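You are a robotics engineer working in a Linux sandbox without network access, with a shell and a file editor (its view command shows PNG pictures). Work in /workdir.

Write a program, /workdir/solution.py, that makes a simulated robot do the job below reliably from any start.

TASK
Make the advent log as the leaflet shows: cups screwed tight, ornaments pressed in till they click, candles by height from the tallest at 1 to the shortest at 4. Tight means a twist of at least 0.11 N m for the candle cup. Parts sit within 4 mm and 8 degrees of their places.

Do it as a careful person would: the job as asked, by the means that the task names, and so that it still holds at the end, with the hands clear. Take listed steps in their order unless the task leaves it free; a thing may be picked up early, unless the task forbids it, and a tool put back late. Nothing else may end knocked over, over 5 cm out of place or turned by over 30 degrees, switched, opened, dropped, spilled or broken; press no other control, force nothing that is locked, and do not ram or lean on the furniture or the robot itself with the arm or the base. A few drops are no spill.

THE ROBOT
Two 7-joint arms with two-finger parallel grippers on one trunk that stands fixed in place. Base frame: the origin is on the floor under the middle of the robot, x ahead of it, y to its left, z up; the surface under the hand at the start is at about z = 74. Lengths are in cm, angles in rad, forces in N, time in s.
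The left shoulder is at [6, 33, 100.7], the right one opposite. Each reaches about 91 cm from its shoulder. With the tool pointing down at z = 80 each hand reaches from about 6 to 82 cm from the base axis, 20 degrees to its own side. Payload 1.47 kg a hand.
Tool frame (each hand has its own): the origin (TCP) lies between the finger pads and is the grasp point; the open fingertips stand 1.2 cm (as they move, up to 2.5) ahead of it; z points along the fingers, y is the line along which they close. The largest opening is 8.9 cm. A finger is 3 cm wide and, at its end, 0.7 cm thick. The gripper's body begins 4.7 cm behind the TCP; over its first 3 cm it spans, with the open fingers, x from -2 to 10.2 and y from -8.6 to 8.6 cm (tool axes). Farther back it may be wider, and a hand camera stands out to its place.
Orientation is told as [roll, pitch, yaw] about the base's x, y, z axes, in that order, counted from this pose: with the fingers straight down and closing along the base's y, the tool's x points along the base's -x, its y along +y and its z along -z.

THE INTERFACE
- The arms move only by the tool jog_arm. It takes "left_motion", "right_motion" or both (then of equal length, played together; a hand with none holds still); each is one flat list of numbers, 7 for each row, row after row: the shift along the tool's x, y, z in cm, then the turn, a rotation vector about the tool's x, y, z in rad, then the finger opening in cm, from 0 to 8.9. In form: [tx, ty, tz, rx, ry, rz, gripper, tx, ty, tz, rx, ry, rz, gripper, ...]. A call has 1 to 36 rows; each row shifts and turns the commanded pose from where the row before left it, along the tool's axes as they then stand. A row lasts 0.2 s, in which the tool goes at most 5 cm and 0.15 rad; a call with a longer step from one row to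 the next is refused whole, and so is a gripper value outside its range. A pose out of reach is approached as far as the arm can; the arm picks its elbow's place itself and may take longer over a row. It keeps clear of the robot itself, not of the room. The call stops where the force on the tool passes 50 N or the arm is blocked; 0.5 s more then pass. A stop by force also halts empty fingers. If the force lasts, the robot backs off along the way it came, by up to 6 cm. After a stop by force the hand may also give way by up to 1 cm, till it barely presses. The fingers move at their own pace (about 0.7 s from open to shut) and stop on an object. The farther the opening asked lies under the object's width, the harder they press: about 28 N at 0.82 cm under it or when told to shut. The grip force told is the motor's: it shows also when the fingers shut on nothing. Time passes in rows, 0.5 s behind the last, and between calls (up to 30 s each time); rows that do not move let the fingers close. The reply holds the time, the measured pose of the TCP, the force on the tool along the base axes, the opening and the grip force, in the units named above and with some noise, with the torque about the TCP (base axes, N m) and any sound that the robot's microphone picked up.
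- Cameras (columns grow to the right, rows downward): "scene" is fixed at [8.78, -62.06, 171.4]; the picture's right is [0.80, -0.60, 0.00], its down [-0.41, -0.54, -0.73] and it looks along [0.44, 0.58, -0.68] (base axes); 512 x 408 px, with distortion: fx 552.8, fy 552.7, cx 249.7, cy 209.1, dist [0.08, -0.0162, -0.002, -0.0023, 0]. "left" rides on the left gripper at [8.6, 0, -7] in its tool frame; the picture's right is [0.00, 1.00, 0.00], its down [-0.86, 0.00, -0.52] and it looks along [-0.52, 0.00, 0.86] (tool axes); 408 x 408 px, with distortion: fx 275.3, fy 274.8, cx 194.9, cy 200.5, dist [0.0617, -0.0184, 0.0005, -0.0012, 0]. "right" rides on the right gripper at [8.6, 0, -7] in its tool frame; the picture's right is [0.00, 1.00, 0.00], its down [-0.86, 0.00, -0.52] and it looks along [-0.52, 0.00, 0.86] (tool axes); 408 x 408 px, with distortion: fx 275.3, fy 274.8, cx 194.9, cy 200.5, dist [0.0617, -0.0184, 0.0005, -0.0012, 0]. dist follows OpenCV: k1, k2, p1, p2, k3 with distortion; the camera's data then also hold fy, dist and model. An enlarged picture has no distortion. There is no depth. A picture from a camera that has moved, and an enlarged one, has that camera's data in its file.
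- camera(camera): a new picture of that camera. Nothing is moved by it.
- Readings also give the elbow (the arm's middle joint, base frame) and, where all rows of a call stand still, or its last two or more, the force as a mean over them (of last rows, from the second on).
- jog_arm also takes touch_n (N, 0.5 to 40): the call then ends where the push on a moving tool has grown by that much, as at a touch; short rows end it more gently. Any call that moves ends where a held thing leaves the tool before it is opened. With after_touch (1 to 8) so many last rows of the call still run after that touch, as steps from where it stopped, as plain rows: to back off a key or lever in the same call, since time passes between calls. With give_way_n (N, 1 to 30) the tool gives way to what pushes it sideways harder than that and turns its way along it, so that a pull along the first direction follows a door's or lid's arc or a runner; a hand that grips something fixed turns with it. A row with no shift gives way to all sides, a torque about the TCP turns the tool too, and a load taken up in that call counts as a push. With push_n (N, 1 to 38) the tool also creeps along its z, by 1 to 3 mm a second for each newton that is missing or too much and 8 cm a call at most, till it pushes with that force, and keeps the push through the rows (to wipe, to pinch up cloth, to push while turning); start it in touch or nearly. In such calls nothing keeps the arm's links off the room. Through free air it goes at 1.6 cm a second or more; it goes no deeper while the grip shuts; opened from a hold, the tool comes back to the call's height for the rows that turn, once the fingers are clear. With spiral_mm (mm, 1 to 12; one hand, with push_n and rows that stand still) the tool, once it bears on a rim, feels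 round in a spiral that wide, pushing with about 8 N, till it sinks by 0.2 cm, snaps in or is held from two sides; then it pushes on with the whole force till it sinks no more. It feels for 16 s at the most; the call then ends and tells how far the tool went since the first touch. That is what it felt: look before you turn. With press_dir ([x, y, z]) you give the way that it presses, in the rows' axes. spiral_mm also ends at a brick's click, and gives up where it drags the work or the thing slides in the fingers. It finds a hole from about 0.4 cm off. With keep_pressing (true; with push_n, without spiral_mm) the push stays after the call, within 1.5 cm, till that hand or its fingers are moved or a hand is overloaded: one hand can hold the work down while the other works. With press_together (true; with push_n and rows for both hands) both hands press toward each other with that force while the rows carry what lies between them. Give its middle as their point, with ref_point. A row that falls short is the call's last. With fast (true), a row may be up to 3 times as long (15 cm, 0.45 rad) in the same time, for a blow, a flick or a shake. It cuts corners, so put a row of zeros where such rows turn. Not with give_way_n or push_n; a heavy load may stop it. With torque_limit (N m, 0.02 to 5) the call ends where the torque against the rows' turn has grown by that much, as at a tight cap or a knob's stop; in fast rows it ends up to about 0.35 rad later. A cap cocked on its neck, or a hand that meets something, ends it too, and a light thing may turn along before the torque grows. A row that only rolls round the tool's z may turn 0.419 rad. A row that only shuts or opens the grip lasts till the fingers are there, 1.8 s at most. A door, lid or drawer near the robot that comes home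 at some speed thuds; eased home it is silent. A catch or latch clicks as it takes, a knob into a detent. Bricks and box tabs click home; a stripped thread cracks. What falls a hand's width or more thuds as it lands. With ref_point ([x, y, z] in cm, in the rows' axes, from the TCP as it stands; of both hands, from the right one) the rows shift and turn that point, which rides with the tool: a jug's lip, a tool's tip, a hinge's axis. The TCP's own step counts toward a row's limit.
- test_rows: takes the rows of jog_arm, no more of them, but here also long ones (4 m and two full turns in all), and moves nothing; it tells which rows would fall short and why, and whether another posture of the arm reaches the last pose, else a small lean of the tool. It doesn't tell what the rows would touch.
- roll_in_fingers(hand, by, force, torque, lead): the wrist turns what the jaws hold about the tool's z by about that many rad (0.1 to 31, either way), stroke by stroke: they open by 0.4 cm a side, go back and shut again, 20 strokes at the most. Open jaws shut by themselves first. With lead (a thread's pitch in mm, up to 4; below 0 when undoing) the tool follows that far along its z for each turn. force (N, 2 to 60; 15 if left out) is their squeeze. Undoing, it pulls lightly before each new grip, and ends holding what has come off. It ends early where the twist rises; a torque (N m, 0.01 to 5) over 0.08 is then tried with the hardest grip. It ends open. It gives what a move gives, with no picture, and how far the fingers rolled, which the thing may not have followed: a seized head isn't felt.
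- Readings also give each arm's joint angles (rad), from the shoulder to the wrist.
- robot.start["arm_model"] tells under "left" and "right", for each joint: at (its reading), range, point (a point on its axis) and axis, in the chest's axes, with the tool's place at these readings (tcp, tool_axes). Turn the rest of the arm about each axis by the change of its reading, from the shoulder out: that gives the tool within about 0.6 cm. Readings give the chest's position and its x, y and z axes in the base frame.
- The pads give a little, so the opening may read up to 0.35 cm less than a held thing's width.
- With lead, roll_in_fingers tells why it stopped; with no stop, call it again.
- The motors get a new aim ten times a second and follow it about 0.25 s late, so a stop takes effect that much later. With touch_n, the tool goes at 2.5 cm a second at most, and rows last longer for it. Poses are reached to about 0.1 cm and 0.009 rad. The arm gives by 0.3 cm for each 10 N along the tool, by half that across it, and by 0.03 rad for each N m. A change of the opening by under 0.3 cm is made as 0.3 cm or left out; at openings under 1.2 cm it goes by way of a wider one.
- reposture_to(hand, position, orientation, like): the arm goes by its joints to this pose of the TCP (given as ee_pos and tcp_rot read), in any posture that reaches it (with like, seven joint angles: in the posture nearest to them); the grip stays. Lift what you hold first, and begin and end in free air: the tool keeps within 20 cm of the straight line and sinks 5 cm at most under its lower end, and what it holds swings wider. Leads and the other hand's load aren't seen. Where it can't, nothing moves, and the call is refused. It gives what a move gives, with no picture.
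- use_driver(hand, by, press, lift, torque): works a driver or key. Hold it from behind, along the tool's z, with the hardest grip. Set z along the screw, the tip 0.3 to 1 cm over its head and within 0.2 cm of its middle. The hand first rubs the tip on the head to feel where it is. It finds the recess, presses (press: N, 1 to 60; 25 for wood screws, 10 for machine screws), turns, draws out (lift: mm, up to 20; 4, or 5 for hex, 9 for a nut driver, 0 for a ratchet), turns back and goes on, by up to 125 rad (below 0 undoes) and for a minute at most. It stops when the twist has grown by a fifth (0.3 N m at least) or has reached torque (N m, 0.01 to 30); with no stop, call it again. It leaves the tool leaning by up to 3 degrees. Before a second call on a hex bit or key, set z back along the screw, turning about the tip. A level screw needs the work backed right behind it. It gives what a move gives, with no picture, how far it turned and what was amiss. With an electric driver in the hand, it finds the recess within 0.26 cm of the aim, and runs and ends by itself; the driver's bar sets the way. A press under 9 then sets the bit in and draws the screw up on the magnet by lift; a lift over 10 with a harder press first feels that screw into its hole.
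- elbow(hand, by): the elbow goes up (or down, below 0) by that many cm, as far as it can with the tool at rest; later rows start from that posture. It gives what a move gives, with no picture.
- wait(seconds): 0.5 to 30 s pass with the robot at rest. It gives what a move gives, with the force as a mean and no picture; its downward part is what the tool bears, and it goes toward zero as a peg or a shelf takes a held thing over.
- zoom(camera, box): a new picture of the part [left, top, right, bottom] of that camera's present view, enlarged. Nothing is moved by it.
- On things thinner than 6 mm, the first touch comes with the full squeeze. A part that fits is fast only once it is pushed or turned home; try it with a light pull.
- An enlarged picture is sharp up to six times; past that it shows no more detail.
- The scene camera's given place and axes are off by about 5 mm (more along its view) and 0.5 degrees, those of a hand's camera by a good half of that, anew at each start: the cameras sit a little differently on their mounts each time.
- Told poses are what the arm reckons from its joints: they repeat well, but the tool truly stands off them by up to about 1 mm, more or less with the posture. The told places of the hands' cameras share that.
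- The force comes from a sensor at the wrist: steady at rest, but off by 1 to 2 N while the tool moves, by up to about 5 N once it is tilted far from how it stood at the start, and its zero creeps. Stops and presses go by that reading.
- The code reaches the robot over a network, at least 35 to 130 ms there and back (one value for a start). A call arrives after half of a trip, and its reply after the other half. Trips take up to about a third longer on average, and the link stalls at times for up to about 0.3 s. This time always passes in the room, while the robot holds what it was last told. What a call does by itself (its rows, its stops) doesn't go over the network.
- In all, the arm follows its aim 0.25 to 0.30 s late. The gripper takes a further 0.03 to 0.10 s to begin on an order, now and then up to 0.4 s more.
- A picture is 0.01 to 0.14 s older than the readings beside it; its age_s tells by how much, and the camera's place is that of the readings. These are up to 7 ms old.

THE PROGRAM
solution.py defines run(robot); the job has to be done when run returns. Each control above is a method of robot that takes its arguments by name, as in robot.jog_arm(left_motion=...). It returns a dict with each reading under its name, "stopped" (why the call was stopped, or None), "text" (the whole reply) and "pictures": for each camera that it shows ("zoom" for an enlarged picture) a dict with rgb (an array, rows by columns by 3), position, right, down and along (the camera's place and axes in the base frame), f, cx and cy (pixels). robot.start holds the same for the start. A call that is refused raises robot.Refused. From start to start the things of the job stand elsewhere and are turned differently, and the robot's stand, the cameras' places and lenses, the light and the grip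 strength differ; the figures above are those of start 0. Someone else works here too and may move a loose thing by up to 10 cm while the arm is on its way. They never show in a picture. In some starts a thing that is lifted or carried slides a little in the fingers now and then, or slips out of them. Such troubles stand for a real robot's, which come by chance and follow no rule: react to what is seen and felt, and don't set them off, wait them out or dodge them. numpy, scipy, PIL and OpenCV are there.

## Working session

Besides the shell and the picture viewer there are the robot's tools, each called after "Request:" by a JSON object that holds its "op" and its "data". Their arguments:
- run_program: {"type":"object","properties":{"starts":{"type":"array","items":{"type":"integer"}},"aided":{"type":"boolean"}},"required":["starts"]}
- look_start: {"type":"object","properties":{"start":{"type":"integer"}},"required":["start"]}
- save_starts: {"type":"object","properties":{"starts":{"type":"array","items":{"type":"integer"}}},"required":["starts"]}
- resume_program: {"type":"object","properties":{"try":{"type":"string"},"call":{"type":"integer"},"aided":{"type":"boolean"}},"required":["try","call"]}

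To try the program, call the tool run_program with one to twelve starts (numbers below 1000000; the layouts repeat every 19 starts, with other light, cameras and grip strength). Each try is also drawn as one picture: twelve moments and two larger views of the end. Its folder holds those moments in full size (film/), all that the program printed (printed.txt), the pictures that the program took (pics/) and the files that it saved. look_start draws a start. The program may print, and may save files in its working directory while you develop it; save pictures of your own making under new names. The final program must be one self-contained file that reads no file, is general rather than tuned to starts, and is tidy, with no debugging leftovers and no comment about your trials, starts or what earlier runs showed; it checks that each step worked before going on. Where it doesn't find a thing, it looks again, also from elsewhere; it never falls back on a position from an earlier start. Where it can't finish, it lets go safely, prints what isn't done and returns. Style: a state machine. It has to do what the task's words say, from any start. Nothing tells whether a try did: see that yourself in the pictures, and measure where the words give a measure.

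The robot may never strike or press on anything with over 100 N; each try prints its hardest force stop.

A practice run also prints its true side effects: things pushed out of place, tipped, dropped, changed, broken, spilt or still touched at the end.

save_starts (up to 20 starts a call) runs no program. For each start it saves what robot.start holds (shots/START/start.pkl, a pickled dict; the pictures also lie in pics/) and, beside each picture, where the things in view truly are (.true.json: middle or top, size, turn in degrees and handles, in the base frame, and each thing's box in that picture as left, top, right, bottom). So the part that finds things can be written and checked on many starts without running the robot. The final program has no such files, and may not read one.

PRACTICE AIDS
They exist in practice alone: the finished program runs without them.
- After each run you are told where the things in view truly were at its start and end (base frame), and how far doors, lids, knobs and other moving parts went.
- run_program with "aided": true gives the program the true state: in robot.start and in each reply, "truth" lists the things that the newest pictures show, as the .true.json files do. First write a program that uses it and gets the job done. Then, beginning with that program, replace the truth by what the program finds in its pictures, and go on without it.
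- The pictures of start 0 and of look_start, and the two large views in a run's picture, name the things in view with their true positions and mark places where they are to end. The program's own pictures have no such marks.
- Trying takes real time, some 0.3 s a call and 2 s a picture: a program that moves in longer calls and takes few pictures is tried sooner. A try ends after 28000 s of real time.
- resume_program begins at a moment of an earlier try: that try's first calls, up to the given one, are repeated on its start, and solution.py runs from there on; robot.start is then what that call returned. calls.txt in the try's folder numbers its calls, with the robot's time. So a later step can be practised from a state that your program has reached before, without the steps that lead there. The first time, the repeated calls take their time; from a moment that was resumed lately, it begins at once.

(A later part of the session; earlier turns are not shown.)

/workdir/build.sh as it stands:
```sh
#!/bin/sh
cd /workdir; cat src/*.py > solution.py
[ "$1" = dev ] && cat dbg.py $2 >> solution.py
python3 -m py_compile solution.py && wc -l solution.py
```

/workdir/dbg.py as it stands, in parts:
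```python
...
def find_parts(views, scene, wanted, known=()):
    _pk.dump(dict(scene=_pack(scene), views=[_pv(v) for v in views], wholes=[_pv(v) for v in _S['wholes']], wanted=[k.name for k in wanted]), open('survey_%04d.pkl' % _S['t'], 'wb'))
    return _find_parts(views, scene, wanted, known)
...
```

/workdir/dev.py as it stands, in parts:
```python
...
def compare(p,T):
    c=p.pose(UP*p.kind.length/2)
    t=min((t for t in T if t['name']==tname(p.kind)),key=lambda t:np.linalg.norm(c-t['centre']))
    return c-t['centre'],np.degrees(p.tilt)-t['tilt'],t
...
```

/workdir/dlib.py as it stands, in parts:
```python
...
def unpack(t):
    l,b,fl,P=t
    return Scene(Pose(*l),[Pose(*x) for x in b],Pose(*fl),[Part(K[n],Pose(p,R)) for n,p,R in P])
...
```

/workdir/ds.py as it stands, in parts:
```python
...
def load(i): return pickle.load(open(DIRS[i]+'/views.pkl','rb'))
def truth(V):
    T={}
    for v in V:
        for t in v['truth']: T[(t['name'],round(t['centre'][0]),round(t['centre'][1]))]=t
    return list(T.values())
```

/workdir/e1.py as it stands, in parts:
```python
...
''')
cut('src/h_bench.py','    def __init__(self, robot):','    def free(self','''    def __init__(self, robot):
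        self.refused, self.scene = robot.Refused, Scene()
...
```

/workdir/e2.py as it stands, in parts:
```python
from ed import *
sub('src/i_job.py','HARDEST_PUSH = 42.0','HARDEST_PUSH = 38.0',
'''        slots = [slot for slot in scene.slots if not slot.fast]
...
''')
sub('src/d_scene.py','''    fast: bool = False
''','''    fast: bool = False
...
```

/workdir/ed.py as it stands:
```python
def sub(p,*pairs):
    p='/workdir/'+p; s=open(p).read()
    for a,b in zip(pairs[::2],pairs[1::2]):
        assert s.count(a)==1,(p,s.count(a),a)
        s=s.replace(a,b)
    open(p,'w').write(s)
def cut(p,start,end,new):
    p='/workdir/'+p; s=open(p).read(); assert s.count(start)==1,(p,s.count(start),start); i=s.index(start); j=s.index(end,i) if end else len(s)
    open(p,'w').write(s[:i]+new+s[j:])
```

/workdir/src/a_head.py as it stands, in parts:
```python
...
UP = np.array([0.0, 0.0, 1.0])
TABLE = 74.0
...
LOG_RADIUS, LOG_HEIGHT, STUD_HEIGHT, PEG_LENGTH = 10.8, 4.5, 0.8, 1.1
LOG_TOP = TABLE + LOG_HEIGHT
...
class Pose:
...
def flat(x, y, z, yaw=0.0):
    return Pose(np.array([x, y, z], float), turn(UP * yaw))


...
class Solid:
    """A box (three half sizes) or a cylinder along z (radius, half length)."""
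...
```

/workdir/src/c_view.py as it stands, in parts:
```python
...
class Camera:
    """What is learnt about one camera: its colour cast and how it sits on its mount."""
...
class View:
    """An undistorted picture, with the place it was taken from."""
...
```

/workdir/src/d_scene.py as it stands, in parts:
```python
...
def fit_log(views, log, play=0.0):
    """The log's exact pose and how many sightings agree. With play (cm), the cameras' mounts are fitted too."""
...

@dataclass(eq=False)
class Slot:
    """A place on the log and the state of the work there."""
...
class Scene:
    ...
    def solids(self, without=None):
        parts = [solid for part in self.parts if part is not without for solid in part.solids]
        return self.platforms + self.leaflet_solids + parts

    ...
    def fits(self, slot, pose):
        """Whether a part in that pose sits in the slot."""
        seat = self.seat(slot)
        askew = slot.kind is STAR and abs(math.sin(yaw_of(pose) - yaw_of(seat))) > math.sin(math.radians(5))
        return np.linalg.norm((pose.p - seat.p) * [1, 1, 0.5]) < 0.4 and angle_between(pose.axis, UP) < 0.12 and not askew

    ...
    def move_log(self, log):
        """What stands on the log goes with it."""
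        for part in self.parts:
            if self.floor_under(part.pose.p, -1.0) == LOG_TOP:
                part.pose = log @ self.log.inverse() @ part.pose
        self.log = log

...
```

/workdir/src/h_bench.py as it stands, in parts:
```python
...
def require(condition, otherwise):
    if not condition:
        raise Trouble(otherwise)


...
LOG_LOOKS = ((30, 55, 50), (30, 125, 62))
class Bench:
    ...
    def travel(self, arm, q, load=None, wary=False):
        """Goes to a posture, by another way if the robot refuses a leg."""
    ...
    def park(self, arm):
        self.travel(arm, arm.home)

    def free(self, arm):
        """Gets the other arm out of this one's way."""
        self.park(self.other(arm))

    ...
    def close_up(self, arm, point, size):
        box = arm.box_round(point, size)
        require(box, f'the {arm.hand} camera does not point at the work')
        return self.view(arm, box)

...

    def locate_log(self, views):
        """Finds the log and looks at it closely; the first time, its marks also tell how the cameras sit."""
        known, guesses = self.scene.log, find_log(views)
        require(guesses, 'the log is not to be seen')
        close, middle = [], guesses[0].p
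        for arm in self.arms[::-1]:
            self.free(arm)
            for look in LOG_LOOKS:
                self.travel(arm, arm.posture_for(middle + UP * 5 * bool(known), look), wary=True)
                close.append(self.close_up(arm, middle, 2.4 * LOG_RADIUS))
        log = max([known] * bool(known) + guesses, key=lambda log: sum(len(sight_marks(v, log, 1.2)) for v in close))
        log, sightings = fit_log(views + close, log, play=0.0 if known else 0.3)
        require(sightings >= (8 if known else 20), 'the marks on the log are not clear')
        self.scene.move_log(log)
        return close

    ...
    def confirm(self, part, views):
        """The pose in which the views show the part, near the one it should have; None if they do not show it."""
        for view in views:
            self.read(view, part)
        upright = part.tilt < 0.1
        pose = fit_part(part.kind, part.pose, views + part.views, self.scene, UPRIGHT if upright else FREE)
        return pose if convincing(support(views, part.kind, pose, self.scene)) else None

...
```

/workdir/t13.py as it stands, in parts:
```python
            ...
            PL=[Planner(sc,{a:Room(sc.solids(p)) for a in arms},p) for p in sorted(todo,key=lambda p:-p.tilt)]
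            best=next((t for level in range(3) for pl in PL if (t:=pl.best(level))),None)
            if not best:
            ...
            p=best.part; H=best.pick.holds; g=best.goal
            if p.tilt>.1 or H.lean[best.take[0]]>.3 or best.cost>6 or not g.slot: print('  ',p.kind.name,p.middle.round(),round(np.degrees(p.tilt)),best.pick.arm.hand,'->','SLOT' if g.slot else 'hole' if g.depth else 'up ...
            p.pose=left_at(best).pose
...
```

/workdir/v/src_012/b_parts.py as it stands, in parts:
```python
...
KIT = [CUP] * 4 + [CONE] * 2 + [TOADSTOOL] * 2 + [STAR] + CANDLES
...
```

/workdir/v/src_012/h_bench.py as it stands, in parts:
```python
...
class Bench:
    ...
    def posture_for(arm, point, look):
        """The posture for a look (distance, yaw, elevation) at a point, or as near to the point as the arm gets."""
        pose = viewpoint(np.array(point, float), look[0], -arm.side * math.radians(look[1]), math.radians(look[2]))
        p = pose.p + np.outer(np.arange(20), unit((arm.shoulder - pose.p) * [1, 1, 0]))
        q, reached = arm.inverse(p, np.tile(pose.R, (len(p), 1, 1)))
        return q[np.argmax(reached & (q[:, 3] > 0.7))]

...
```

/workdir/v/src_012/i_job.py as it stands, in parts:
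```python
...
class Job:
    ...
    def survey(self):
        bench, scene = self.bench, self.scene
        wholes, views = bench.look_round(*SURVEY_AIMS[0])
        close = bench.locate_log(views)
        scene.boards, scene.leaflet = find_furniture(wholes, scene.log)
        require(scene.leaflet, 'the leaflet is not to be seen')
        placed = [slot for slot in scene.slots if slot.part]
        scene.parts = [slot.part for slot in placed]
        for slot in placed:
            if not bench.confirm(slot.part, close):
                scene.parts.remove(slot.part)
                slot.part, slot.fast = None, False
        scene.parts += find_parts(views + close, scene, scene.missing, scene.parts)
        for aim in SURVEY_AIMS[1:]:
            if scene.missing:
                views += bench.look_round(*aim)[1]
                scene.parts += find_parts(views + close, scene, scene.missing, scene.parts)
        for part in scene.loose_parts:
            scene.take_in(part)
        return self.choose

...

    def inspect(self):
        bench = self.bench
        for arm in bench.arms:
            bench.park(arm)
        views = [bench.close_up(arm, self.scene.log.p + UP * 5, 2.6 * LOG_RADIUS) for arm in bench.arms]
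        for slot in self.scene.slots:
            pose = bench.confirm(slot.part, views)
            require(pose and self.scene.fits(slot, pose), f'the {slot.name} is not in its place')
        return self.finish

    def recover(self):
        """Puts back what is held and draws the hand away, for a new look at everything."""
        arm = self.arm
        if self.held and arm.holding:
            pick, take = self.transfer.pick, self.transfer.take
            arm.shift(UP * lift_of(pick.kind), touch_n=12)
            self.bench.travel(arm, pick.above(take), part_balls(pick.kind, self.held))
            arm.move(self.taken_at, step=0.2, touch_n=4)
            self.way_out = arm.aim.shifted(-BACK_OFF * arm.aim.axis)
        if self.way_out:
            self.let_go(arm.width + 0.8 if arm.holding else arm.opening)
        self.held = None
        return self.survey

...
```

Request:
{"op": "run_program", "data": {"starts": [20,21,22,23,24,25,26,27,28,29]}}

```text
start 20: the program ran to its end; ended at 44 s after 47 calls; force stops 0; side effects: none; picture: runs/016_start20/film.png
truly, at the start (base frame, cm): log slice middle [59.8, -7.0, 76.6], turned -90.0 degrees; tallest candle middle [69.2, 16.6, 80.6], turned 74.0 degrees; tall candle middle [67.5, 10.8, 79.4], turned 74.0 degrees; short candle middle [70.9, 22.3, 78.1], turned 74.0 degrees; shortest candle middle [63.0, 18.4, 76.9], turned 74.0 degrees; candle cup middle [61.8, 23.5, 77.0], turned -88.0 degrees; candle cup middle [47.9, 13.6, 75.4], turned -107.0 degrees; candle cup middle [71.2, -24.2, 75.4], turned -100.0 degrees; candle cup middle [68.6, -37.5, 77.0], turned 124.0 degrees; frosted cone middle [52.5, -20.2, 75.5], turned -41.0 degrees; frosted cone middle [59.0, -38.1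, 77.2], turned -83.0 degrees; wooden toadstool middle [57.5, -26.2, 76.8], turned -83.0 degrees; wooden toadstool middle [52.6, -38.9, 76.8], turned -83.0 degrees; star pick middle [64.7, -31.4, 79.9], turned -83.0 degrees; pick board middle [58.3, -32.2, 74.8], turned -83.0 degrees; candle board middle [63.0, 18.4, 74.8], turned -106.0 degrees
truly, at the end (base frame, cm): log slice middle [59.8, -7.0, 76.6], turned -90.0 degrees; tallest candle middle [69.2, 16.6, 80.6], turned 74.0 degrees; tall candle middle [67.5, 10.8, 79.4], turned 74.0 degrees; short candle middle [70.9, 22.3, 78.1], turned 74.0 degrees; shortest candle middle [63.0, 18.4, 76.9], turned 74.0 degrees; candle cup middle [61.8, 23.5, 77.0], turned -88.0 degrees; candle cup middle [47.9, 13.6, 75.4], turned -107.0 degrees; candle cup middle [71.2, -24.2, 75.4], turned -100.0 degrees; candle cup middle [68.6, -37.5, 77.0], turned 124.0 degrees; frosted cone middle [52.5, -20.2, 75.5], turned -41.0 degrees; frosted cone middle [59.0, -38.1, 77.2], turned -83.0 degrees; wooden toadstool middle [57.5, -26.2, 76.8], turned -83.0 degrees; wooden toadstool middle [52.6, -38.9, 76.8], turned -83.0 degrees; star pick middle [64.7, -31.4, 79.9], turned -83.0 degrees; advent log leaflet middle [88.0, -8.3, 87.3], turned -89.0 degrees; candle board middle [63.0, 18.4, 74.8], turned -106.0 degrees
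t 44 cpu 7

start 21: the program ran to its end; ended at 39 s after 47 calls; force stops 0; side effects: none; picture: runs/016_start21/film.png
truly, at the start (base frame, cm): log slice middle [62.4, 9.0, 76.6], turned -92.0 degrees; tallest candle middle [69.1, 33.0, 80.6], turned 72.0 degrees; tall candle middle [67.3, 27.3, 79.4], turned 72.0 degrees; short candle middle [70.9, 38.7, 78.1], turned 72.0 degrees; shortest candle middle [62.9, 34.9, 76.9], turned 72.0 degrees; candle cup middle [56.6, 38.7, 77.0], turned -42.0 degrees; candle cup middle [55.3, 28.5, 77.0], turned -120.0 degrees; candle cup middle [68.1, -7.0, 77.0], turned 151.0 degrees; candle cup middle [74.6, -24.5, 75.4], turned 76.0 degrees; frosted cone middle [52.8, -11.1, 77.2], turned -83.0 degrees; frosted cone middle [59.3, -25.8, 77.2], turned 111.0 degrees; wooden toadstool middle [59.2, -10.3, 76.8], turned -83.0 degrees; wooden toadstool middle [46.0, -23.4, 75.8], turned -178.0 degrees; star pick middle [66.4, -15.4, 79.9], turned -83.0 degrees; two-hook tree half middle [65.3, -70.0, 85.0], turned -90.0 degrees; candle board middle [62.9, 34.9, 74.8], turned -108.0 degrees
truly, at the end (base frame, cm): log slice middle [62.4, 9.0, 76.6], turned -92.0 degrees; tallest candle middle [69.1, 33.0, 80.6], turned 72.0 degrees; tall candle middle [67.3, 27.3, 79.4], turned 72.0 degrees; short candle middle [70.9, 38.7, 78.1], turned 72.0 degrees; shortest candle middle [62.9, 34.9, 76.9], turned 72.0 degrees; candle cup middle [56.6, 38.7, 77.0], turned -42.0 degrees; candle cup middle [55.3, 28.5, 77.0], turned -120.0 degrees; candle cup middle [68.1, -7.0, 77.0], turned 151.0 degrees; candle cup middle [74.6, -24.5, 75.4], turned 76.0 degrees; frosted cone middle [52.8, -11.1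, 77.2], turned -83.0 degrees; frosted cone middle [59.3, -25.8, 77.2], turned 111.0 degrees; wooden toadstool middle [59.2, -10.3, 76.8], turned -83.0 degrees; wooden toadstool middle [46.0, -23.4, 75.8], turned -178.0 degrees; star pick middle [66.4, -15.4, 79.9], turned -83.0 degrees; advent log leaflet middle [88.3, 7.0, 87.3], turned -90.0 degrees; candle board middle [62.9, 34.9, 74.8], turned -108.0 degrees
t 39 cpu 8

start 22: the program ran to its end; ended at 47 s after 47 calls; force stops 0; side effects: none; picture: runs/016_start22/film.png
truly, at the start (base frame, cm): log slice middle [59.0, -5.8, 76.6], turned -91.0 degrees; tallest candle middle [67.3, 17.0, 80.6], turned 90.0 degrees; tall candle middle [67.3, 11.0, 79.4], turned 90.0 degrees; short candle middle [67.3, 23.0, 78.1], turned 90.0 degrees; shortest candle middle [60.8, 17.0, 76.9], turned 90.0 degrees; candle cup middle [57.1, 30.1, 75.4], turned 18.0 degrees; candle cup middle [51.9, 8.8, 77.0], turned 54.0 degrees; candle cup middle [64.0, -23.7, 77.0], turned 14.0 degrees; candle cup middle [68.3, -43.8, 75.4], turned 176.0 degrees; frosted cone middle [52.4, -26.0, 77.2], turned -84.0 degrees; frosted cone middle [52.5, -43.0, 75.4], turned -155.0 degrees; wooden toadstool middle [58.9, -25.3, 76.8], turned -84.0 degrees; wooden toadstool middle [43.9, -24.7, 76.3], turned -173.0 degrees; star pick middle [65.9, -30.6, 79.9], turned -84.0 degrees; candle board middle [60.8, 17.0, 74.8], turned -90.0 degrees; pick board middle [59.5, -31.3, 74.8], turned -84.0 degrees
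truly, at the end (base frame, cm): log slice middle [59.0, -5.8, 76.6], turned -91.0 degrees; tallest candle middle [67.3, 17.0, 80.6], turned 90.0 degrees; tall candle middle [67.3, 11.0, 79.4], turned 90.0 degrees; short candle middle [67.3, 23.0, 78.1], turned 90.0 degrees; shortest candle middle [60.8, 17.0, 76.9], turned 90.0 degrees; candle cup middle [57.1, 30.1, 75.4], turned 18.0 degrees; candle cup middle [51.9, 8.8, 77.0], turned 54.0 degrees; candle cup middle [64.0, -23.7, 77.0], turned 14.0 degrees; candle cup middle [68.3, -43.8, 75.4], turned 176.0 degrees; frosted cone middle [52.4, -26.0, 77.2], turned -84.0 degrees; frosted cone middle [52.5, -43.0, 75.4], turned -155.0 degrees; wooden toadstool middle [58.9, -25.3, 76.8], turned -84.0 degrees; wooden toadstool middle [43.9, -24.7, 76.3], turned -173.0 degrees; star pick middle [65.9, -30.6, 79.9], turned -84.0 degrees; advent log leaflet middle [88.3, -1.1, 87.3], turned -89.0 degrees; candle board middle [60.8, 17.0, 74.8], turned -90.0 degrees
t 47 cpu 7

start 23: the program ran to its end; ended at 45 s after 47 calls; force stops 0; side effects: none; picture: runs/016_start23/film.png
truly, at the start (base frame, cm): log slice middle [62.3, 3.1, 76.6], turned -13.0 degrees; tallest candle middle [75.4, 29.8, 80.6], turned 92.0 degrees; tall candle middle [75.6, 23.8, 79.4], turned 92.0 degrees; short candle middle [75.3, 35.8, 78.1], turned 92.0 degrees; shortest candle middle [68.9, 29.7, 76.9], turned 92.0 degrees; candle cup middle [63.9, 33.5, 77.0], turned -23.0 degrees; candle cup middle [60.0, 25.1, 77.0], turned -143.0 degrees; candle cup middle [72.3, -15.0, 77.0], turned 90.0 degrees; candle cup middle [79.5, -28.7, 75.4], turned 84.0 degrees; frosted cone middle [59.3, -15.0,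 77.2], turned -90.0 degrees; frosted cone middle [46.2, -19.7, 75.5], turned -80.0 degrees; wooden toadstool middle [65.8, -15.0, 76.8], turned -90.0 degrees; wooden toadstool middle [55.9, -35.1, 76.1], turned -142.0 degrees; star pick middle [72.3, -21.0, 79.9], turned -90.0 degrees; candle board middle [68.9, 29.7, 74.8], turned -88.0 degrees
truly, at the end (base frame, cm): log slice middle [62.3, 3.1, 76.6], turned -13.0 degrees; tallest candle middle [75.4, 29.8, 80.6], turned 92.0 degrees; tall candle middle [75.6, 23.8, 79.4], turned 92.0 degrees; short candle middle [75.3, 35.8, 78.1], turned 92.0 degrees; shortest candle middle [68.9, 29.7, 76.9], turned 92.0 degrees; candle cup middle [63.9, 33.5, 77.0], turned -23.0 degrees; candle cup middle [60.0, 25.1, 77.0], turned -143.0 degrees; candle cup middle [72.3, -15.0, 77.0], turned 90.0 degrees; candle cup middle [79.5, -28.7, 75.4], turned 84.0 degrees; frosted cone middle [59.3, -15.0, 77.2], turned -90.0 degrees; frosted cone middle [46.2, -19.7, 75.5], turned -80.0 degrees; wooden toadstool middle [65.8, -15.0, 76.8], turned -90.0 degrees; wooden toadstool middle [55.9, -35.1, 76.1], turned -142.0 degrees; star pick middle [72.3, -21.0, 79.9], turned -90.0 degrees; advent log leaflet middle [92.7, 4.6, 87.3], turned -88.0 degrees; candle board middle [68.9, 29.7, 74.8], turned -88.0 degrees
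t 45 cpu 7

start 24: the program ran to its end; ended at 41 s after 47 calls; force stops 0; side effects: none; picture: runs/016_start24/film.png
truly, at the start (base frame, cm): log slice middle [60.1, -0.8, 76.6], turned -95.0 degrees; tallest candle middle [67.3, 22.0, 80.6], turned 90.0 degrees; tall candle middle [67.3, 16.0, 79.4], turned 90.0 degrees; short candle middle [63.1, 32.1, 77.7], turned -97.0 degrees; shortest candle middle [60.8, 22.0, 76.9], turned 90.0 degrees; candle cup middle [56.2, 27.3, 77.0], turned -80.0 degrees; candle cup middle [56.8, 16.4, 77.0], turned 84.0 degrees; candle cup middle [74.1, -21.4, 75.4], turned 114.0 degrees; candle cup middle [67.3, -32.0, 77.0], turned 90.0 degrees; frosted cone middle [47.2, -21.2, 75.4], turned 149.0 degrees; frosted cone middle [75.1, -34.1, 75.5], turned -81.0 degrees; wooden toadstool middle [60.8, -20.0, 76.8], turned -90.0 degrees; wooden toadstool middle [54.3, -32.0, 76.8], turned -90.0 degrees; star pick middle [67.3, -26.0, 79.9], turned -90.0 degrees; candle board middle [60.8, 22.0, 74.8], turned -90.0 degrees; two-hook tree half middle [65.3, -80.0, 85.0], turned -90.0 degrees
truly, at the end (base frame, cm): log slice middle [60.1, -0.8, 76.6], turned -95.0 degrees; tallest candle middle [67.3, 22.0, 80.6], turned 90.0 degrees; tall candle middle [67.3, 16.0, 79.4], turned 90.0 degrees; short candle middle [63.1, 32.1, 77.7], turned -97.0 degrees; shortest candle middle [60.8, 22.0, 76.9], turned 90.0 degrees; candle cup middle [56.2, 27.3, 77.0], turned -80.0 degrees; candle cup middle [56.8, 16.4, 77.0], turned 84.0 degrees; candle cup middle [74.1, -21.4, 75.4], turned 114.0 degrees; candle cup middle [67.3, -32.0, 77.0], turned 90.0 degrees; frosted cone middle [47.2, -21.2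, 75.4], turned 149.0 degrees; frosted cone middle [75.1, -34.1, 75.5], turned -81.0 degrees; wooden toadstool middle [60.8, -20.0, 76.8], turned -90.0 degrees; wooden toadstool middle [54.3, -32.0, 76.8], turned -90.0 degrees; star pick middle [67.3, -26.0, 79.9], turned -90.0 degrees; candle board middle [60.8, 22.0, 74.8], turned -90.0 degrees; advent log leaflet middle [88.4, -7.5, 87.3], turned -90.0 degrees
t 41 cpu 7

start 25: the program ran to its end; ended at 46 s after 47 calls; force stops 0; side effects: none; picture: runs/016_start25/film.png
truly, at the start (base frame, cm): log slice middle [64.0, -7.1, 76.6], turned 6.0 degrees; tallest candle middle [70.8, 19.1, 80.6], turned 97.0 degrees; tall candle middle [71.5, 13.1, 79.4], turned 97.0 degrees; short candle middle [77.0, 25.7, 77.7], turned 154.0 degrees; shortest candle middle [64.4, 18.3, 76.9], turned 97.0 degrees; candle cup middle [59.7, 25.9, 77.0], turned -179.0 degrees; candle cup middle [59.8, 13.1, 77.0], turned 146.0 degrees; candle cup middle [77.7, -25.3, 75.4], turned -117.0 degrees; candle cup middle [67.5, -30.8, 77.0], turned 80.0 degrees; frosted cone middle [78.2, -30.0, 75.5], turned 51.0 degrees; frosted cone middle [83.0, -43.2, 75.5], turned -71.0 degrees; wooden toadstool middle [65.8, -25.0, 76.8], turned -90.0 degrees; wooden toadstool middle [59.3, -37.0, 76.8], turned -90.0 degrees; star pick middle [72.3, -31.0, 79.9], turned -90.0 degrees; pick board middle [65.8, -31.0, 74.8], turned -90.0 degrees; candle board middle [64.4, 18.3, 74.8], turned -83.0 degrees
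truly, at the end (base frame, cm): log slice middle [64.0, -7.1, 76.6], turned 6.0 degrees; tallest candle middle [70.8, 19.1, 80.6], turned 97.0 degrees; tall candle middle [71.5, 13.1, 79.4], turned 97.0 degrees; short candle middle [77.0, 25.7, 77.7], turned 154.0 degrees; shortest candle middle [64.4, 18.3, 76.9], turned 97.0 degrees; candle cup middle [59.7, 25.9, 77.0], turned -179.0 degrees; candle cup middle [59.8, 13.1, 77.0], turned 146.0 degrees; candle cup middle [77.7, -25.3, 75.4], turned -117.0 degrees; candle cup middle [67.5, -30.8, 77.0], turned 80.0 degrees; frosted cone middle [78.2, -30.0, 75.5], turned 51.0 degrees; frosted cone middle [83.0, -43.2, 75.5], turned -71.0 degrees; wooden toadstool middle [65.8, -25.0, 76.8], turned -90.0 degrees; wooden toadstool middle [59.3, -37.0, 76.8], turned -90.0 degrees; star pick middle [72.3, -31.0, 79.9], turned -90.0 degrees; candle board middle [64.4, 18.3, 74.8], turned -83.0 degrees; advent log leaflet middle [92.9, -6.9, 87.3], turned -91.0 degrees
t 46 cpu 7

start 26: the program ran to its end; ended at 42 s after 47 calls; force stops 0; side effects: none; picture: runs/016_start26/film.png
truly, at the start (base frame, cm): log slice middle [52.7, 8.2, 76.6], turned 76.0 degrees; tallest candle middle [67.3, 32.0, 80.6], turned 90.0 degrees; tall candle middle [67.3, 26.0, 79.4], turned 90.0 degrees; short candle middle [71.0, 42.1, 77.7], turned -155.0 degrees; shortest candle middle [60.8, 32.0, 76.9], turned 90.0 degrees; candle cup middle [56.9, 44.7, 75.4], turned -15.0 degrees; candle cup middle [54.6, 29.5, 77.0], turned 50.0 degrees; candle cup middle [67.3, -10.0, 77.0], turned 90.0 degrees; candle cup middle [67.3, -22.0, 77.0], turned 90.0 degrees; frosted cone middle [77.8, -21.9,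 75.4], turned 51.0 degrees; frosted cone middle [60.8, -22.0, 77.2], turned -90.0 degrees; wooden toadstool middle [60.8, -10.0, 76.8], turned -90.0 degrees; wooden toadstool middle [50.5, -16.3, 76.8], turned 145.0 degrees; star pick middle [67.3, -16.0, 79.9], turned -90.0 degrees; candle board middle [60.8, 32.0, 74.8], turned -90.0 degrees; pick board middle [60.8, -16.0, 74.8], turned -90.0 degrees
truly, at the end (base frame, cm): log slice middle [52.7, 8.2, 76.6], turned 76.0 degrees; tallest candle middle [67.3, 32.0, 80.6], turned 90.0 degrees; tall candle middle [67.3, 26.0, 79.4], turned 90.0 degrees; short candle middle [71.0, 42.1, 77.7], turned -155.0 degrees; shortest candle middle [60.8, 32.0, 76.9], turned 90.0 degrees; candle cup middle [56.9, 44.7, 75.4], turned -15.0 degrees; candle cup middle [54.6, 29.5, 77.0], turned 50.0 degrees; candle cup middle [67.3, -10.0, 77.0], turned 90.0 degrees; candle cup middle [67.3, -22.0, 77.0], turned 90.0 degrees; frosted cone middle [77.8, -21.9, 75.4], turned 51.0 degrees; frosted cone middle [60.8, -22.0, 77.2], turned -90.0 degrees; wooden toadstool middle [60.8, -10.0, 76.8], turned -90.0 degrees; wooden toadstool middle [50.5, -16.3, 76.8], turned 145.0 degrees; star pick middle [67.3, -16.0, 79.9], turned -90.0 degrees; candle board middle [60.8, 32.0, 74.8], turned -90.0 degrees; advent log leaflet middle [86.6, 8.1, 87.3], turned -88.0 degrees
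t 42 cpu 7

start 27: the program ran to its end; ended at 38 s after 47 calls; force stops 0; side effects: none; picture: runs/016_start27/film.png
truly, at the start (base frame, cm): log slice middle [59.4, 2.6, 76.6], turned -94.0 degrees; tallest candle middle [74.8, 26.6, 80.6], turned 77.0 degrees; tall candle middle [73.4, 20.8, 79.4], turned 77.0 degrees; short candle middle [76.2, 32.4, 78.1], turned 77.0 degrees; shortest candle middle [68.5, 28.1, 76.9], turned 77.0 degrees; candle cup middle [63.2, 30.9, 77.0], turned 152.0 degrees; candle cup middle [63.9, 20.6, 77.0], turned 106.0 degrees; candle cup middle [79.4, -19.5, 75.4], turned 62.0 degrees; candle cup middle [67.9, -22.1, 77.0], turned -58.0 degrees; frosted cone middle [59.3, -15.0, 77.2], turned -90.0 degrees; frosted cone middle [65.8, -27.0, 77.2], turned -90.0 degrees; wooden toadstool middle [65.8, -15.0, 76.8], turned -90.0 degrees; wooden toadstool middle [50.6, -17.9, 76.1], turned 166.0 degrees; star pick middle [72.3, -21.0, 79.9], turned -90.0 degrees; two-hook tree half middle [70.3, -74.9, 85.0], turned -90.0 degrees; tree board middle [74.3, -75.5, 74.8], turned -90.0 degrees
truly, at the end (base frame, cm): log slice middle [59.4, 2.6, 76.6], turned -94.0 degrees; tallest candle middle [74.8, 26.6, 80.6], turned 77.0 degrees; tall candle middle [73.4, 20.8, 79.4], turned 77.0 degrees; short candle middle [76.2, 32.4, 78.1], turned 77.0 degrees; shortest candle middle [68.5, 28.1, 76.9], turned 77.0 degrees; candle cup middle [63.2, 30.9, 77.0], turned 152.0 degrees; candle cup middle [63.9, 20.6, 77.0], turned 106.0 degrees; candle cup middle [79.4, -19.5, 75.4], turned 62.0 degrees; candle cup middle [67.9, -22.1, 77.0], turned -58.0 degrees; frosted cone middle [59.3, -15.0,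 77.2], turned -90.0 degrees; frosted cone middle [65.8, -27.0, 77.2], turned -90.0 degrees; wooden toadstool middle [65.8, -15.0, 76.8], turned -90.0 degrees; wooden toadstool middle [50.6, -17.9, 76.1], turned 166.0 degrees; star pick middle [72.3, -21.0, 79.9], turned -90.0 degrees; candle board middle [68.5, 28.1, 74.8], turned -103.0 degrees; advent log leaflet middle [93.2, 0.6, 87.3], turned -91.0 degrees
t 38 cpu 7

start 28: the program ran to its end; ended at 36 s after 47 calls; force stops 0; side effects: none; picture: runs/016_start28/film.png
truly, at the start (base frame, cm): log slice middle [65.3, 5.0, 76.6], turned -88.0 degrees; tallest candle middle [72.6, 27.6, 80.6], turned 88.0 degrees; tall candle middle [72.4, 21.6, 79.4], turned 88.0 degrees; short candle middle [72.8, 33.6, 78.1], turned 88.0 degrees; shortest candle middle [66.1, 27.8, 76.9], turned 88.0 degrees; candle cup middle [64.5, 34.5, 77.0], turned -47.0 degrees; candle cup middle [53.1, 26.2, 75.4], turned 60.0 degrees; candle cup middle [72.9, -14.5, 77.0], turned 85.0 degrees; candle cup middle [74.0, -28.9, 77.0], turned -80.0 degrees; frosted cone middle [67.2, -8.3, 75.6], turned 11.0 degrees; frosted cone middle [82.5, -22.8, 75.5], turned -9.0 degrees; wooden toadstool middle [54.4, -11.9, 75.7], turned 163.0 degrees; wooden toadstool middle [58.9, -25.3, 76.8], turned -95.0 degrees; star pick middle [72.4, -20.4, 79.9], turned -95.0 degrees; two-hook tree half middle [70.3, -74.9, 85.0], turned -90.0 degrees; tree board middle [74.3, -75.5, 74.8], turned -90.0 degrees
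truly, at the end (base frame, cm): log slice middle [65.3, 5.0, 76.6], turned -88.0 degrees; tallest candle middle [72.6, 27.6, 80.6], turned 88.0 degrees; tall candle middle [72.4, 21.6, 79.4], turned 88.0 degrees; short candle middle [72.8, 33.6, 78.1], turned 88.0 degrees; shortest candle middle [66.1, 27.8, 76.9], turned 88.0 degrees; candle cup middle [64.5, 34.5, 77.0], turned -47.0 degrees; candle cup middle [53.1, 26.2, 75.4], turned 60.0 degrees; candle cup middle [72.9, -14.5, 77.0], turned 85.0 degrees; candle cup middle [74.0, -28.9, 77.0], turned -80.0 degrees; frosted cone middle [67.2, -8.3, 75.6], turned 11.0 degrees; frosted cone middle [82.5, -22.8, 75.5], turned -9.0 degrees; wooden toadstool middle [54.4, -11.9, 75.7], turned 163.0 degrees; wooden toadstool middle [58.9, -25.3, 76.8], turned -95.0 degrees; star pick middle [72.4, -20.4, 79.9], turned -95.0 degrees; advent log leaflet middle [91.7, 7.9, 87.3], turned -87.0 degrees; candle board middle [66.1, 27.8, 74.8], turned -92.0 degrees
t 36 cpu 7

start 29: the program ran to its end; ended at 45 s after 47 calls; force stops 0; side effects: none; picture: runs/016_start29/film.png
truly, at the start (base frame, cm): log slice middle [63.5, 4.7, 76.6], turned -179.0 degrees; tallest candle middle [74.8, 26.8, 80.6], turned 87.0 degrees; tall candle middle [74.6, 20.8, 79.4], turned 87.0 degrees; short candle middle [75.1, 32.8, 78.1], turned 87.0 degrees; shortest candle middle [68.3, 27.1, 76.9], turned 87.0 degrees; candle cup middle [66.6, 36.1, 77.0], turned 45.0 degrees; candle cup middle [61.5, 24.5, 77.0], turned -104.0 degrees; candle cup middle [78.2, -21.6, 75.4], turned -78.0 degrees; candle cup middle [72.4, -30.3, 77.0], turned -78.0 degrees; frosted cone middle [58.6, -10.2, 75.5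], turned 9.0 degrees; frosted cone middle [65.3, -28.5, 77.2], turned -83.0 degrees; wooden toadstool middle [63.9, -16.6, 76.8], turned -83.0 degrees; wooden toadstool middle [58.9, -29.3, 76.8], turned -83.0 degrees; star pick middle [68.1, -7.2, 75.7], turned 176.0 degrees; pick board middle [64.6, -22.6, 74.8], turned -83.0 degrees; candle board middle [68.3, 27.1, 74.8], turned -93.0 degrees
truly, at the end (base frame, cm): log slice middle [63.5, 4.7, 76.6], turned -179.0 degrees; tallest candle middle [74.8, 26.8, 80.6], turned 87.0 degrees; tall candle middle [74.6, 20.8, 79.4], turned 87.0 degrees; short candle middle [75.1, 32.8, 78.1], turned 87.0 degrees; shortest candle middle [68.3, 27.1, 76.9], turned 87.0 degrees; candle cup middle [66.6, 36.1, 77.0], turned 45.0 degrees; candle cup middle [61.5, 24.5, 77.0], turned -104.0 degrees; candle cup middle [78.2, -21.6, 75.4], turned -78.0 degrees; candle cup middle [72.4, -30.3, 77.0], turned -78.0 degrees; frosted cone middle [58.6, -10.2, 75.5], turned 9.0 degrees; frosted cone middle [65.3, -28.5, 77.2], turned -83.0 degrees; wooden toadstool middle [63.9, -16.6, 76.8], turned -83.0 degrees; wooden toadstool middle [58.9, -29.3, 76.8], turned -83.0 degrees; star pick middle [68.1, -7.2, 75.7], turned 176.0 degrees; candle board middle [68.3, 27.1, 74.8], turned -93.0 degrees; advent log leaflet middle [91.7, 3.4, 87.3], turned -91.0 degrees
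t 45 cpu 7
```

```bash
cd /workdir; python3 - <<'EOF'
import json,glob
S=set()
for f in glob.glob('shots/*/pics/*.true.json'):
    d=json.load(open(f)); T=d if isinstance(d,list) else d.get('things',d.get('truth'))
    for t in T:
        if not any(w in t['name'] for w in ('candle','cone','toad','star pick','log','pick board')): S.add((t['name'],tuple(round(x) for x in t['centre']),tuple(t['size']),t.get('turn',t.get('yaw'))))
for s in sorted(S): print(s)
print(T[0])
EOF
cat > sv.py <<'EOF'
from dlib import *
import re
def mkview(v):
    pic=dict(v[5]); pic['rgb']=cv2.imdecode(pic['rgb'],1)
    return View(pic,Camera(v[1],Pose(v[2],v[3])),v[4].astype(float))
def truth_of(start):
    T={}
    for f in glob.glob('shots/%d/pics/*.true.json'%(start%19)):
        d=json.load(open(f))
        for t in (d if isinstance(d,list) else d.get('things',d.get('truth'))): T[(t['name'],round(t['centre'][0]),round(t['centre'][1]))]=t
    for t in truth(load(start%19)): T[(t['name'],round(t['centre'][0]),round(t['centre'][1]))]=t
    return list(T.values())
def survey_of(d):
    s=pickle.load(open(sorted(glob.glob(d+'/survey_*.pkl'))[0],'rb')); sc=unpack(s['scene']); sc.parts=[]
    return [mkview(v) for v in s['views']],sc,s
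if __name__=='__main__':
  for d in sys.argv[1:]:
    start=int(d.split('start')[1].strip('/')); V,sc,s=survey_of(d); T=truth_of(start); t0=time.time()
    P=find_parts(V,sc,KIT)
    print(d,len(P),'boards',len(sc.boards),'%.1f s'%(time.time()-t0))
    for p in P:
        e,a,t=compare(p,T)
        if abs(e).max()>.25 or abs(a)>6: print('   ',p.kind.name,t['centre'],t['tilt'],e,round(a))
EOF
python3 sv.py runs/016_start*; grep -h "REFUSED\|!!\|log n" runs/016_start*/dbg.txt | cut -c1-150
```

```text
('tree board', (74, -76, 75), (21.0, 17.0, 1.6), -90.0)
('tree board', (74, -70, 75), (21.0, 17.0, 1.6), -90.0)
('two-hook tree half', (65, -80, 85), (14.6, 0.5, 21.2), -90.0)
('two-hook tree half', (70, -75, 85), (14.6, 0.5, 21.2), -90.0)
('two-hook tree half', (70, -70, 85), (14.6, 0.5, 21.2), -90.0)
{'name': 'log slice', 'centre': [59.8, -7.0, 76.6], 'size': [21.6, 21.6, 5.3], 'yaw': -90.0, 'tilt': 0, 'foot_top_z': [74.0, 79.3], 'box': [-21, 122, 155, 275]}
runs/016_start20 13 boards 2 5.2 s
runs/016_start21 13 boards 2 5.4 s
runs/016_start22 13 boards 2 4.8 s
runs/016_start23 13 boards 2 4.4 s
runs/016_start24 13 boards 2 4.5 s
runs/016_start25 13 boards 2 4.4 s
runs/016_start26 13 boards 2 4.4 s
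runs/016_start27 13 boards 2 4.8 s
runs/016_start28 13 boards 2 4.8 s
    cone [67.2, -8.3, 75.6] 75 [ 0.004  0.038 -0.284] -7
runs/016_start29 13 boards 2 4.9 s
  log n 61 moved [-0.41 -0.39  0.  ] -0.04
  log n 62 moved [ 0.12 -0.1   0.  ] 1.40
  log n 60 moved [-0.29  0.17  0.  ] -1.50
  log n 63 moved [-0.12  0.16  0.  ] -0.50
  log n 64 moved [0.12 0.19 0.  ] 0.67
  log n 59 moved [ 0.23 -0.07  0.  ] -0.09
  log n 63 moved [-0.38 -0.46  0.  ] 0.46
  log n 68 moved [0.01 0.17 0.  ] -0.96
  log n 63 moved [-0.23 -0.12  0.  ] -1.50
  log n 65 moved [-0.03  0.56  0.  ] 1.34
```

```bash
cd /workdir; python3 - <<'EOF'
from ed import *
sub('src/d_scene.py','return self.platforms + self.leaflet_solids + parts','return self.platforms + self.leaflet_solids + parts + [NEXT_WORKPLACE]',
'''@dataclass(eq=False)
class Slot:''','''NEXT_WORKPLACE = Solid(flat(75, -81, TABLE), (22, 20, 23))


@dataclass(eq=False)
class Slot:''')
sub('t13.py','for level in range(3)','for level in range(4)')
EOF
python3 t13.py 10 12 6 > v/t13a.txt 2>&1 & python3 t13.py 18 3 15 > v/t13b.txt 2>&1; wait; cat v/t13a.txt v/t13b.txt | cut -c1-150 | grep -v "SLOT.*lean \(22\|32\|14\|7\|0\) "
```

```text
layout 10 [63.5    4.738]
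   cup [ 78. -22.  75.] 86 right -> lie [ 43. -21.] lean 103 w 2.9 cost 4.2 = 3.5 0.2 0.3
   cone [ 59. -10.  75.] 108 right -> SLOT [63. 13.] lean 83 w 2.88 cost 10.7 = 3.6 0.6 6.2
   star [70. -5. 76.] 77 right -> lie [ 38. -24.] lean 75 w 0.55 cost 7.0 = 5.5 1.4 0.1
   20.0 s
layout 12 [62.959 -1.615]
   cone [ 64. -38.  75.] 109 right -> SLOT [55. -2.] lean 55 w 2.88 cost 10.4 = 3.3 4.4 2.5
   star [ 69. -15.  76.] 79 right -> lie [ 41. -25.] lean 92 w 0.79 cost 7.1 = 3.6 3.2 0.1
   20.9 s
layout 6 [63.996 -7.113]
   cone [ 83. -43.  75.] 108 right -> lie [ 44. -17.] lean 115 w 2.88 cost 5.7 = 3.8 1.8 0.0
   cone [ 44. -20.  75.] 105 right -> SLOT [63.  1.] lean 75 w 2.88 cost 7.8 = 3.5 1.2 3.1
   NONE cone [ 78. -30.  75.] 110 [('left', []), ('right', [])]
   15.5 s
layout 18 [57.08   0.294]
   cup [ 69. -39.  75.] 83 right -> up [ 40. -20.] lean 55 w 2.9 cost 5.1 = 3.0 0.3 1.6
   cone [ 72. -10.  75.] 107 right -> lie [ 38. -22.] lean 103 w 2.88 cost 3.6 = 3.1 0.0 0.3
   cone [ 40. -20.  75.] 105 right -> SLOT [49.  0.] lean 83 w 2.88 cost 7.6 = 3.6 0.5 3.2
   toadstool [ 74. -25.  75.] 176 right -> lie [ 40. -20.] lean 160 w 3.28 cost 6.0 = 4.5 1.3 0.1
   toadstool [ 40. -20.  75.] 176 right -> lie [ 42. -22.] lean 115 w 3.28 cost 6.8 = 4.5 1.9 0.2
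   toadstool [ 39. -19.  76.] 99 right -> SLOT [57.  8.] lean 55 w 3.28 cost 7.0 = 2.8 1.8 2.2
   28.8 s
layout 3 [59.027 -5.796]
   cup [57. 30. 75.] 87 left -> up [40. 20.] lean 55 w 2.9 cost 5.6 = 3.4 0.4 1.6
   cup [ 68. -44.  76.] 77 right -> up [ 38. -14.] lean 63 w 2.9 cost 4.8 = 2.1 0.5 2.0
   cone [ 52. -43.  75.] 108 right -> lie [ 36. -12.] lean 92 w 2.88 cost 5.8 = 4.1 1.6 0.1
   cone [ 38. -14.  75.] 105 right -> SLOT [51. -6.] lean 69 w 2.88 cost 7.8 = 3.3 1.6 2.6
   toadstool [ 44. -25.  75.] 156 right -> lie [ 38. -18.] lean 130 w 3.28 cost 5.5 = 3.8 0.7 0.8
   toadstool [ 38. -21.  76.] 99 right -> SLOT [59.  2.] lean 45 w 3.28 cost 6.3 = 3.5 1.9 0.7
   37.4 s
layout 15 [61.292 -1.32 ]
   cup [ 74. -32.  75.] 84 right -> lie [ 37. -20.] lean 83 w 2.9 cost 4.0 = 3.3 0.4 0.3
   cup [ 38. -20.  75.] 86 right -> up [ 38. -20.] lean 69 w 2.9 cost 6.8 = 3.3 0.7 2.5
   cone [ 62. -37.  75.] 109 right -> SLOT [54. -0.] lean 75 w 2.88 cost 9.4 = 3.8 3.3 2.2
   star [ 74. -19.  75.] 93 right -> lie [ 38. -25.] lean 92 w 0.55 cost 10.0 = 5.9 2.5 1.7
   star [ 38. -17.  75.] 93 right -> SLOT [61. -1.] lean 75 w 4.87 cost 11.1 = 6.4 1.5 2.9
   19.3 s
```

```bash
cd /workdir; python3 - <<'EOF'
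from ed import *
sub('src/i_job.py','''            if not bench.confirm(slot.part, close):
                scene.parts.remove(slot.part)
                slot.part, slot.fast = None, False
''','''            if not (slot.fast or bench.confirm(slot.part, close)):
                scene.parts.remove(slot.part)
                slot.part = None
''')
cut('src/i_job.py','    def inspect(self):','    def recover(self):','''    def inspect(self):
        """A last look at the log from four sides."""
        bench, scene = self.bench, self.scene
        views = bench.look_at_log(scene.log.p + UP * 5)
        log, sightings = fit_log(views, scene.log)
        require(sightings >= 4, 'the log is not where it was')
        scene.move_log(log)
        for slot in scene.slots:
            pose = bench.confirm(slot.part, views)
            require(slot.fast or pose and scene.fits(slot, pose), f'the {slot.name} is not in its place')
        for arm in bench.arms:
            bench.park(arm)
        return self.finish

''')
sub('src/h_bench.py','''        close, middle = [], guesses[0].p
        for arm in self.arms[::-1]:
            self.free(arm)
            for look in LOG_LOOKS:
                self.travel(arm, arm.posture_for(middle + UP * 5 * bool(known), look), wary=True)
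                close.append(self.close_up(arm, middle, 2.4 * LOG_RADIUS))
''','''        close = self.look_at_log(guesses[0].p + UP * 5 * bool(known))
''','''    def locate_log(self''','''    def look_at_log(self, point):
        """Close views of the log from two places on each side."""
        views = []
        for arm in self.arms[::-1]:
            self.free(arm)
            for look in LOG_LOOKS:
                self.travel(arm, arm.posture_for(point, look), wary=True)
                views.append(self.close_up(arm, point, 2.4 * LOG_RADIUS + 1.5 * (point[2] - LOG_TOP)))
        return views

    def locate_log(self''')
sub('t13.py','if p.tilt>.1 or H.lean','if len(sys.argv)==2 or p.tilt>.1 or H.lean')
EOF
python3 t13.py 10 | cut -c1-150; ./build.sh dev
```

```text
layout 10 [63.5    4.738]
   cup [62. 24. 77.] 0 left -> SLOT [68. 10.] lean 0 w 2.9 cost 0.5 = 0.5 0.0 0.0
   cup [67. 36. 77.] 0 left -> SLOT [59.  9.] lean 0 w 2.9 cost 0.5 = 0.5 0.0 0.0
   cup [ 72. -30.  77.] 0 right -> SLOT [59. -0.] lean 0 w 2.9 cost 0.5 = 0.5 0.0 0.0
   cup [ 78. -22.  75.] 86 right -> lie [ 43. -21.] lean 103 w 2.9 cost 4.2 = 3.5 0.2 0.3
   cup [ 42. -20.  75.] 86 right -> SLOT [68.  0.] lean 32 w 2.9 cost 5.4 = 2.9 2.0 0.4
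   cone [ 59. -10.  75.] 108 right -> SLOT [63. 13.] lean 83 w 2.88 cost 10.7 = 3.6 0.6 6.2
   cone [ 65. -28.  78.] 0 right -> SLOT [64. -3.] lean 0 w 2.88 cost 1.2 = 1.1 0.1 0.0
   toadstool [ 64. -17.  78.] 0 right -> SLOT [56.  5.] lean 0 w 3.28 cost 0.6 = 0.6 0.0 0.0
   toadstool [ 59. -29.  78.] 0 right -> SLOT [71.  5.] lean 22 w 3.28 cost 1.9 = 1.4 0.2 0.2
   star [70. -5. 76.] 77 right -> lie [ 38. -24.] lean 75 w 0.55 cost 7.0 = 5.5 1.4 0.1
   star [ 44. -18.  76.] 77 right -> SLOT [64.  5.] lean 32 w 0.79 cost 4.0 = 2.3 0.9 0.7
   short candle [75. 33. 78.] 0 left -> SLOT [59.  9.] lean 14 w 1.97 cost 1.4 = 1.2 0.1 0.1
   shortest candle [68. 27. 77.] 0 left -> SLOT [68. 10.] lean 0 w 1.97 cost 1.5 = 0.9 0.0 0.6
   tallest candle [75. 27. 81.] 0 left -> SLOT [68.  0.] lean 14 w 1.97 cost 1.4 = 1.2 0.1 0.1
   tall candle [74. 21. 79.] 0 left -> SLOT [59. -0.] lean 14 w 1.97 cost 1.4 = 1.2 0.1 0.1
   16.5 s
2180 solution.py
```

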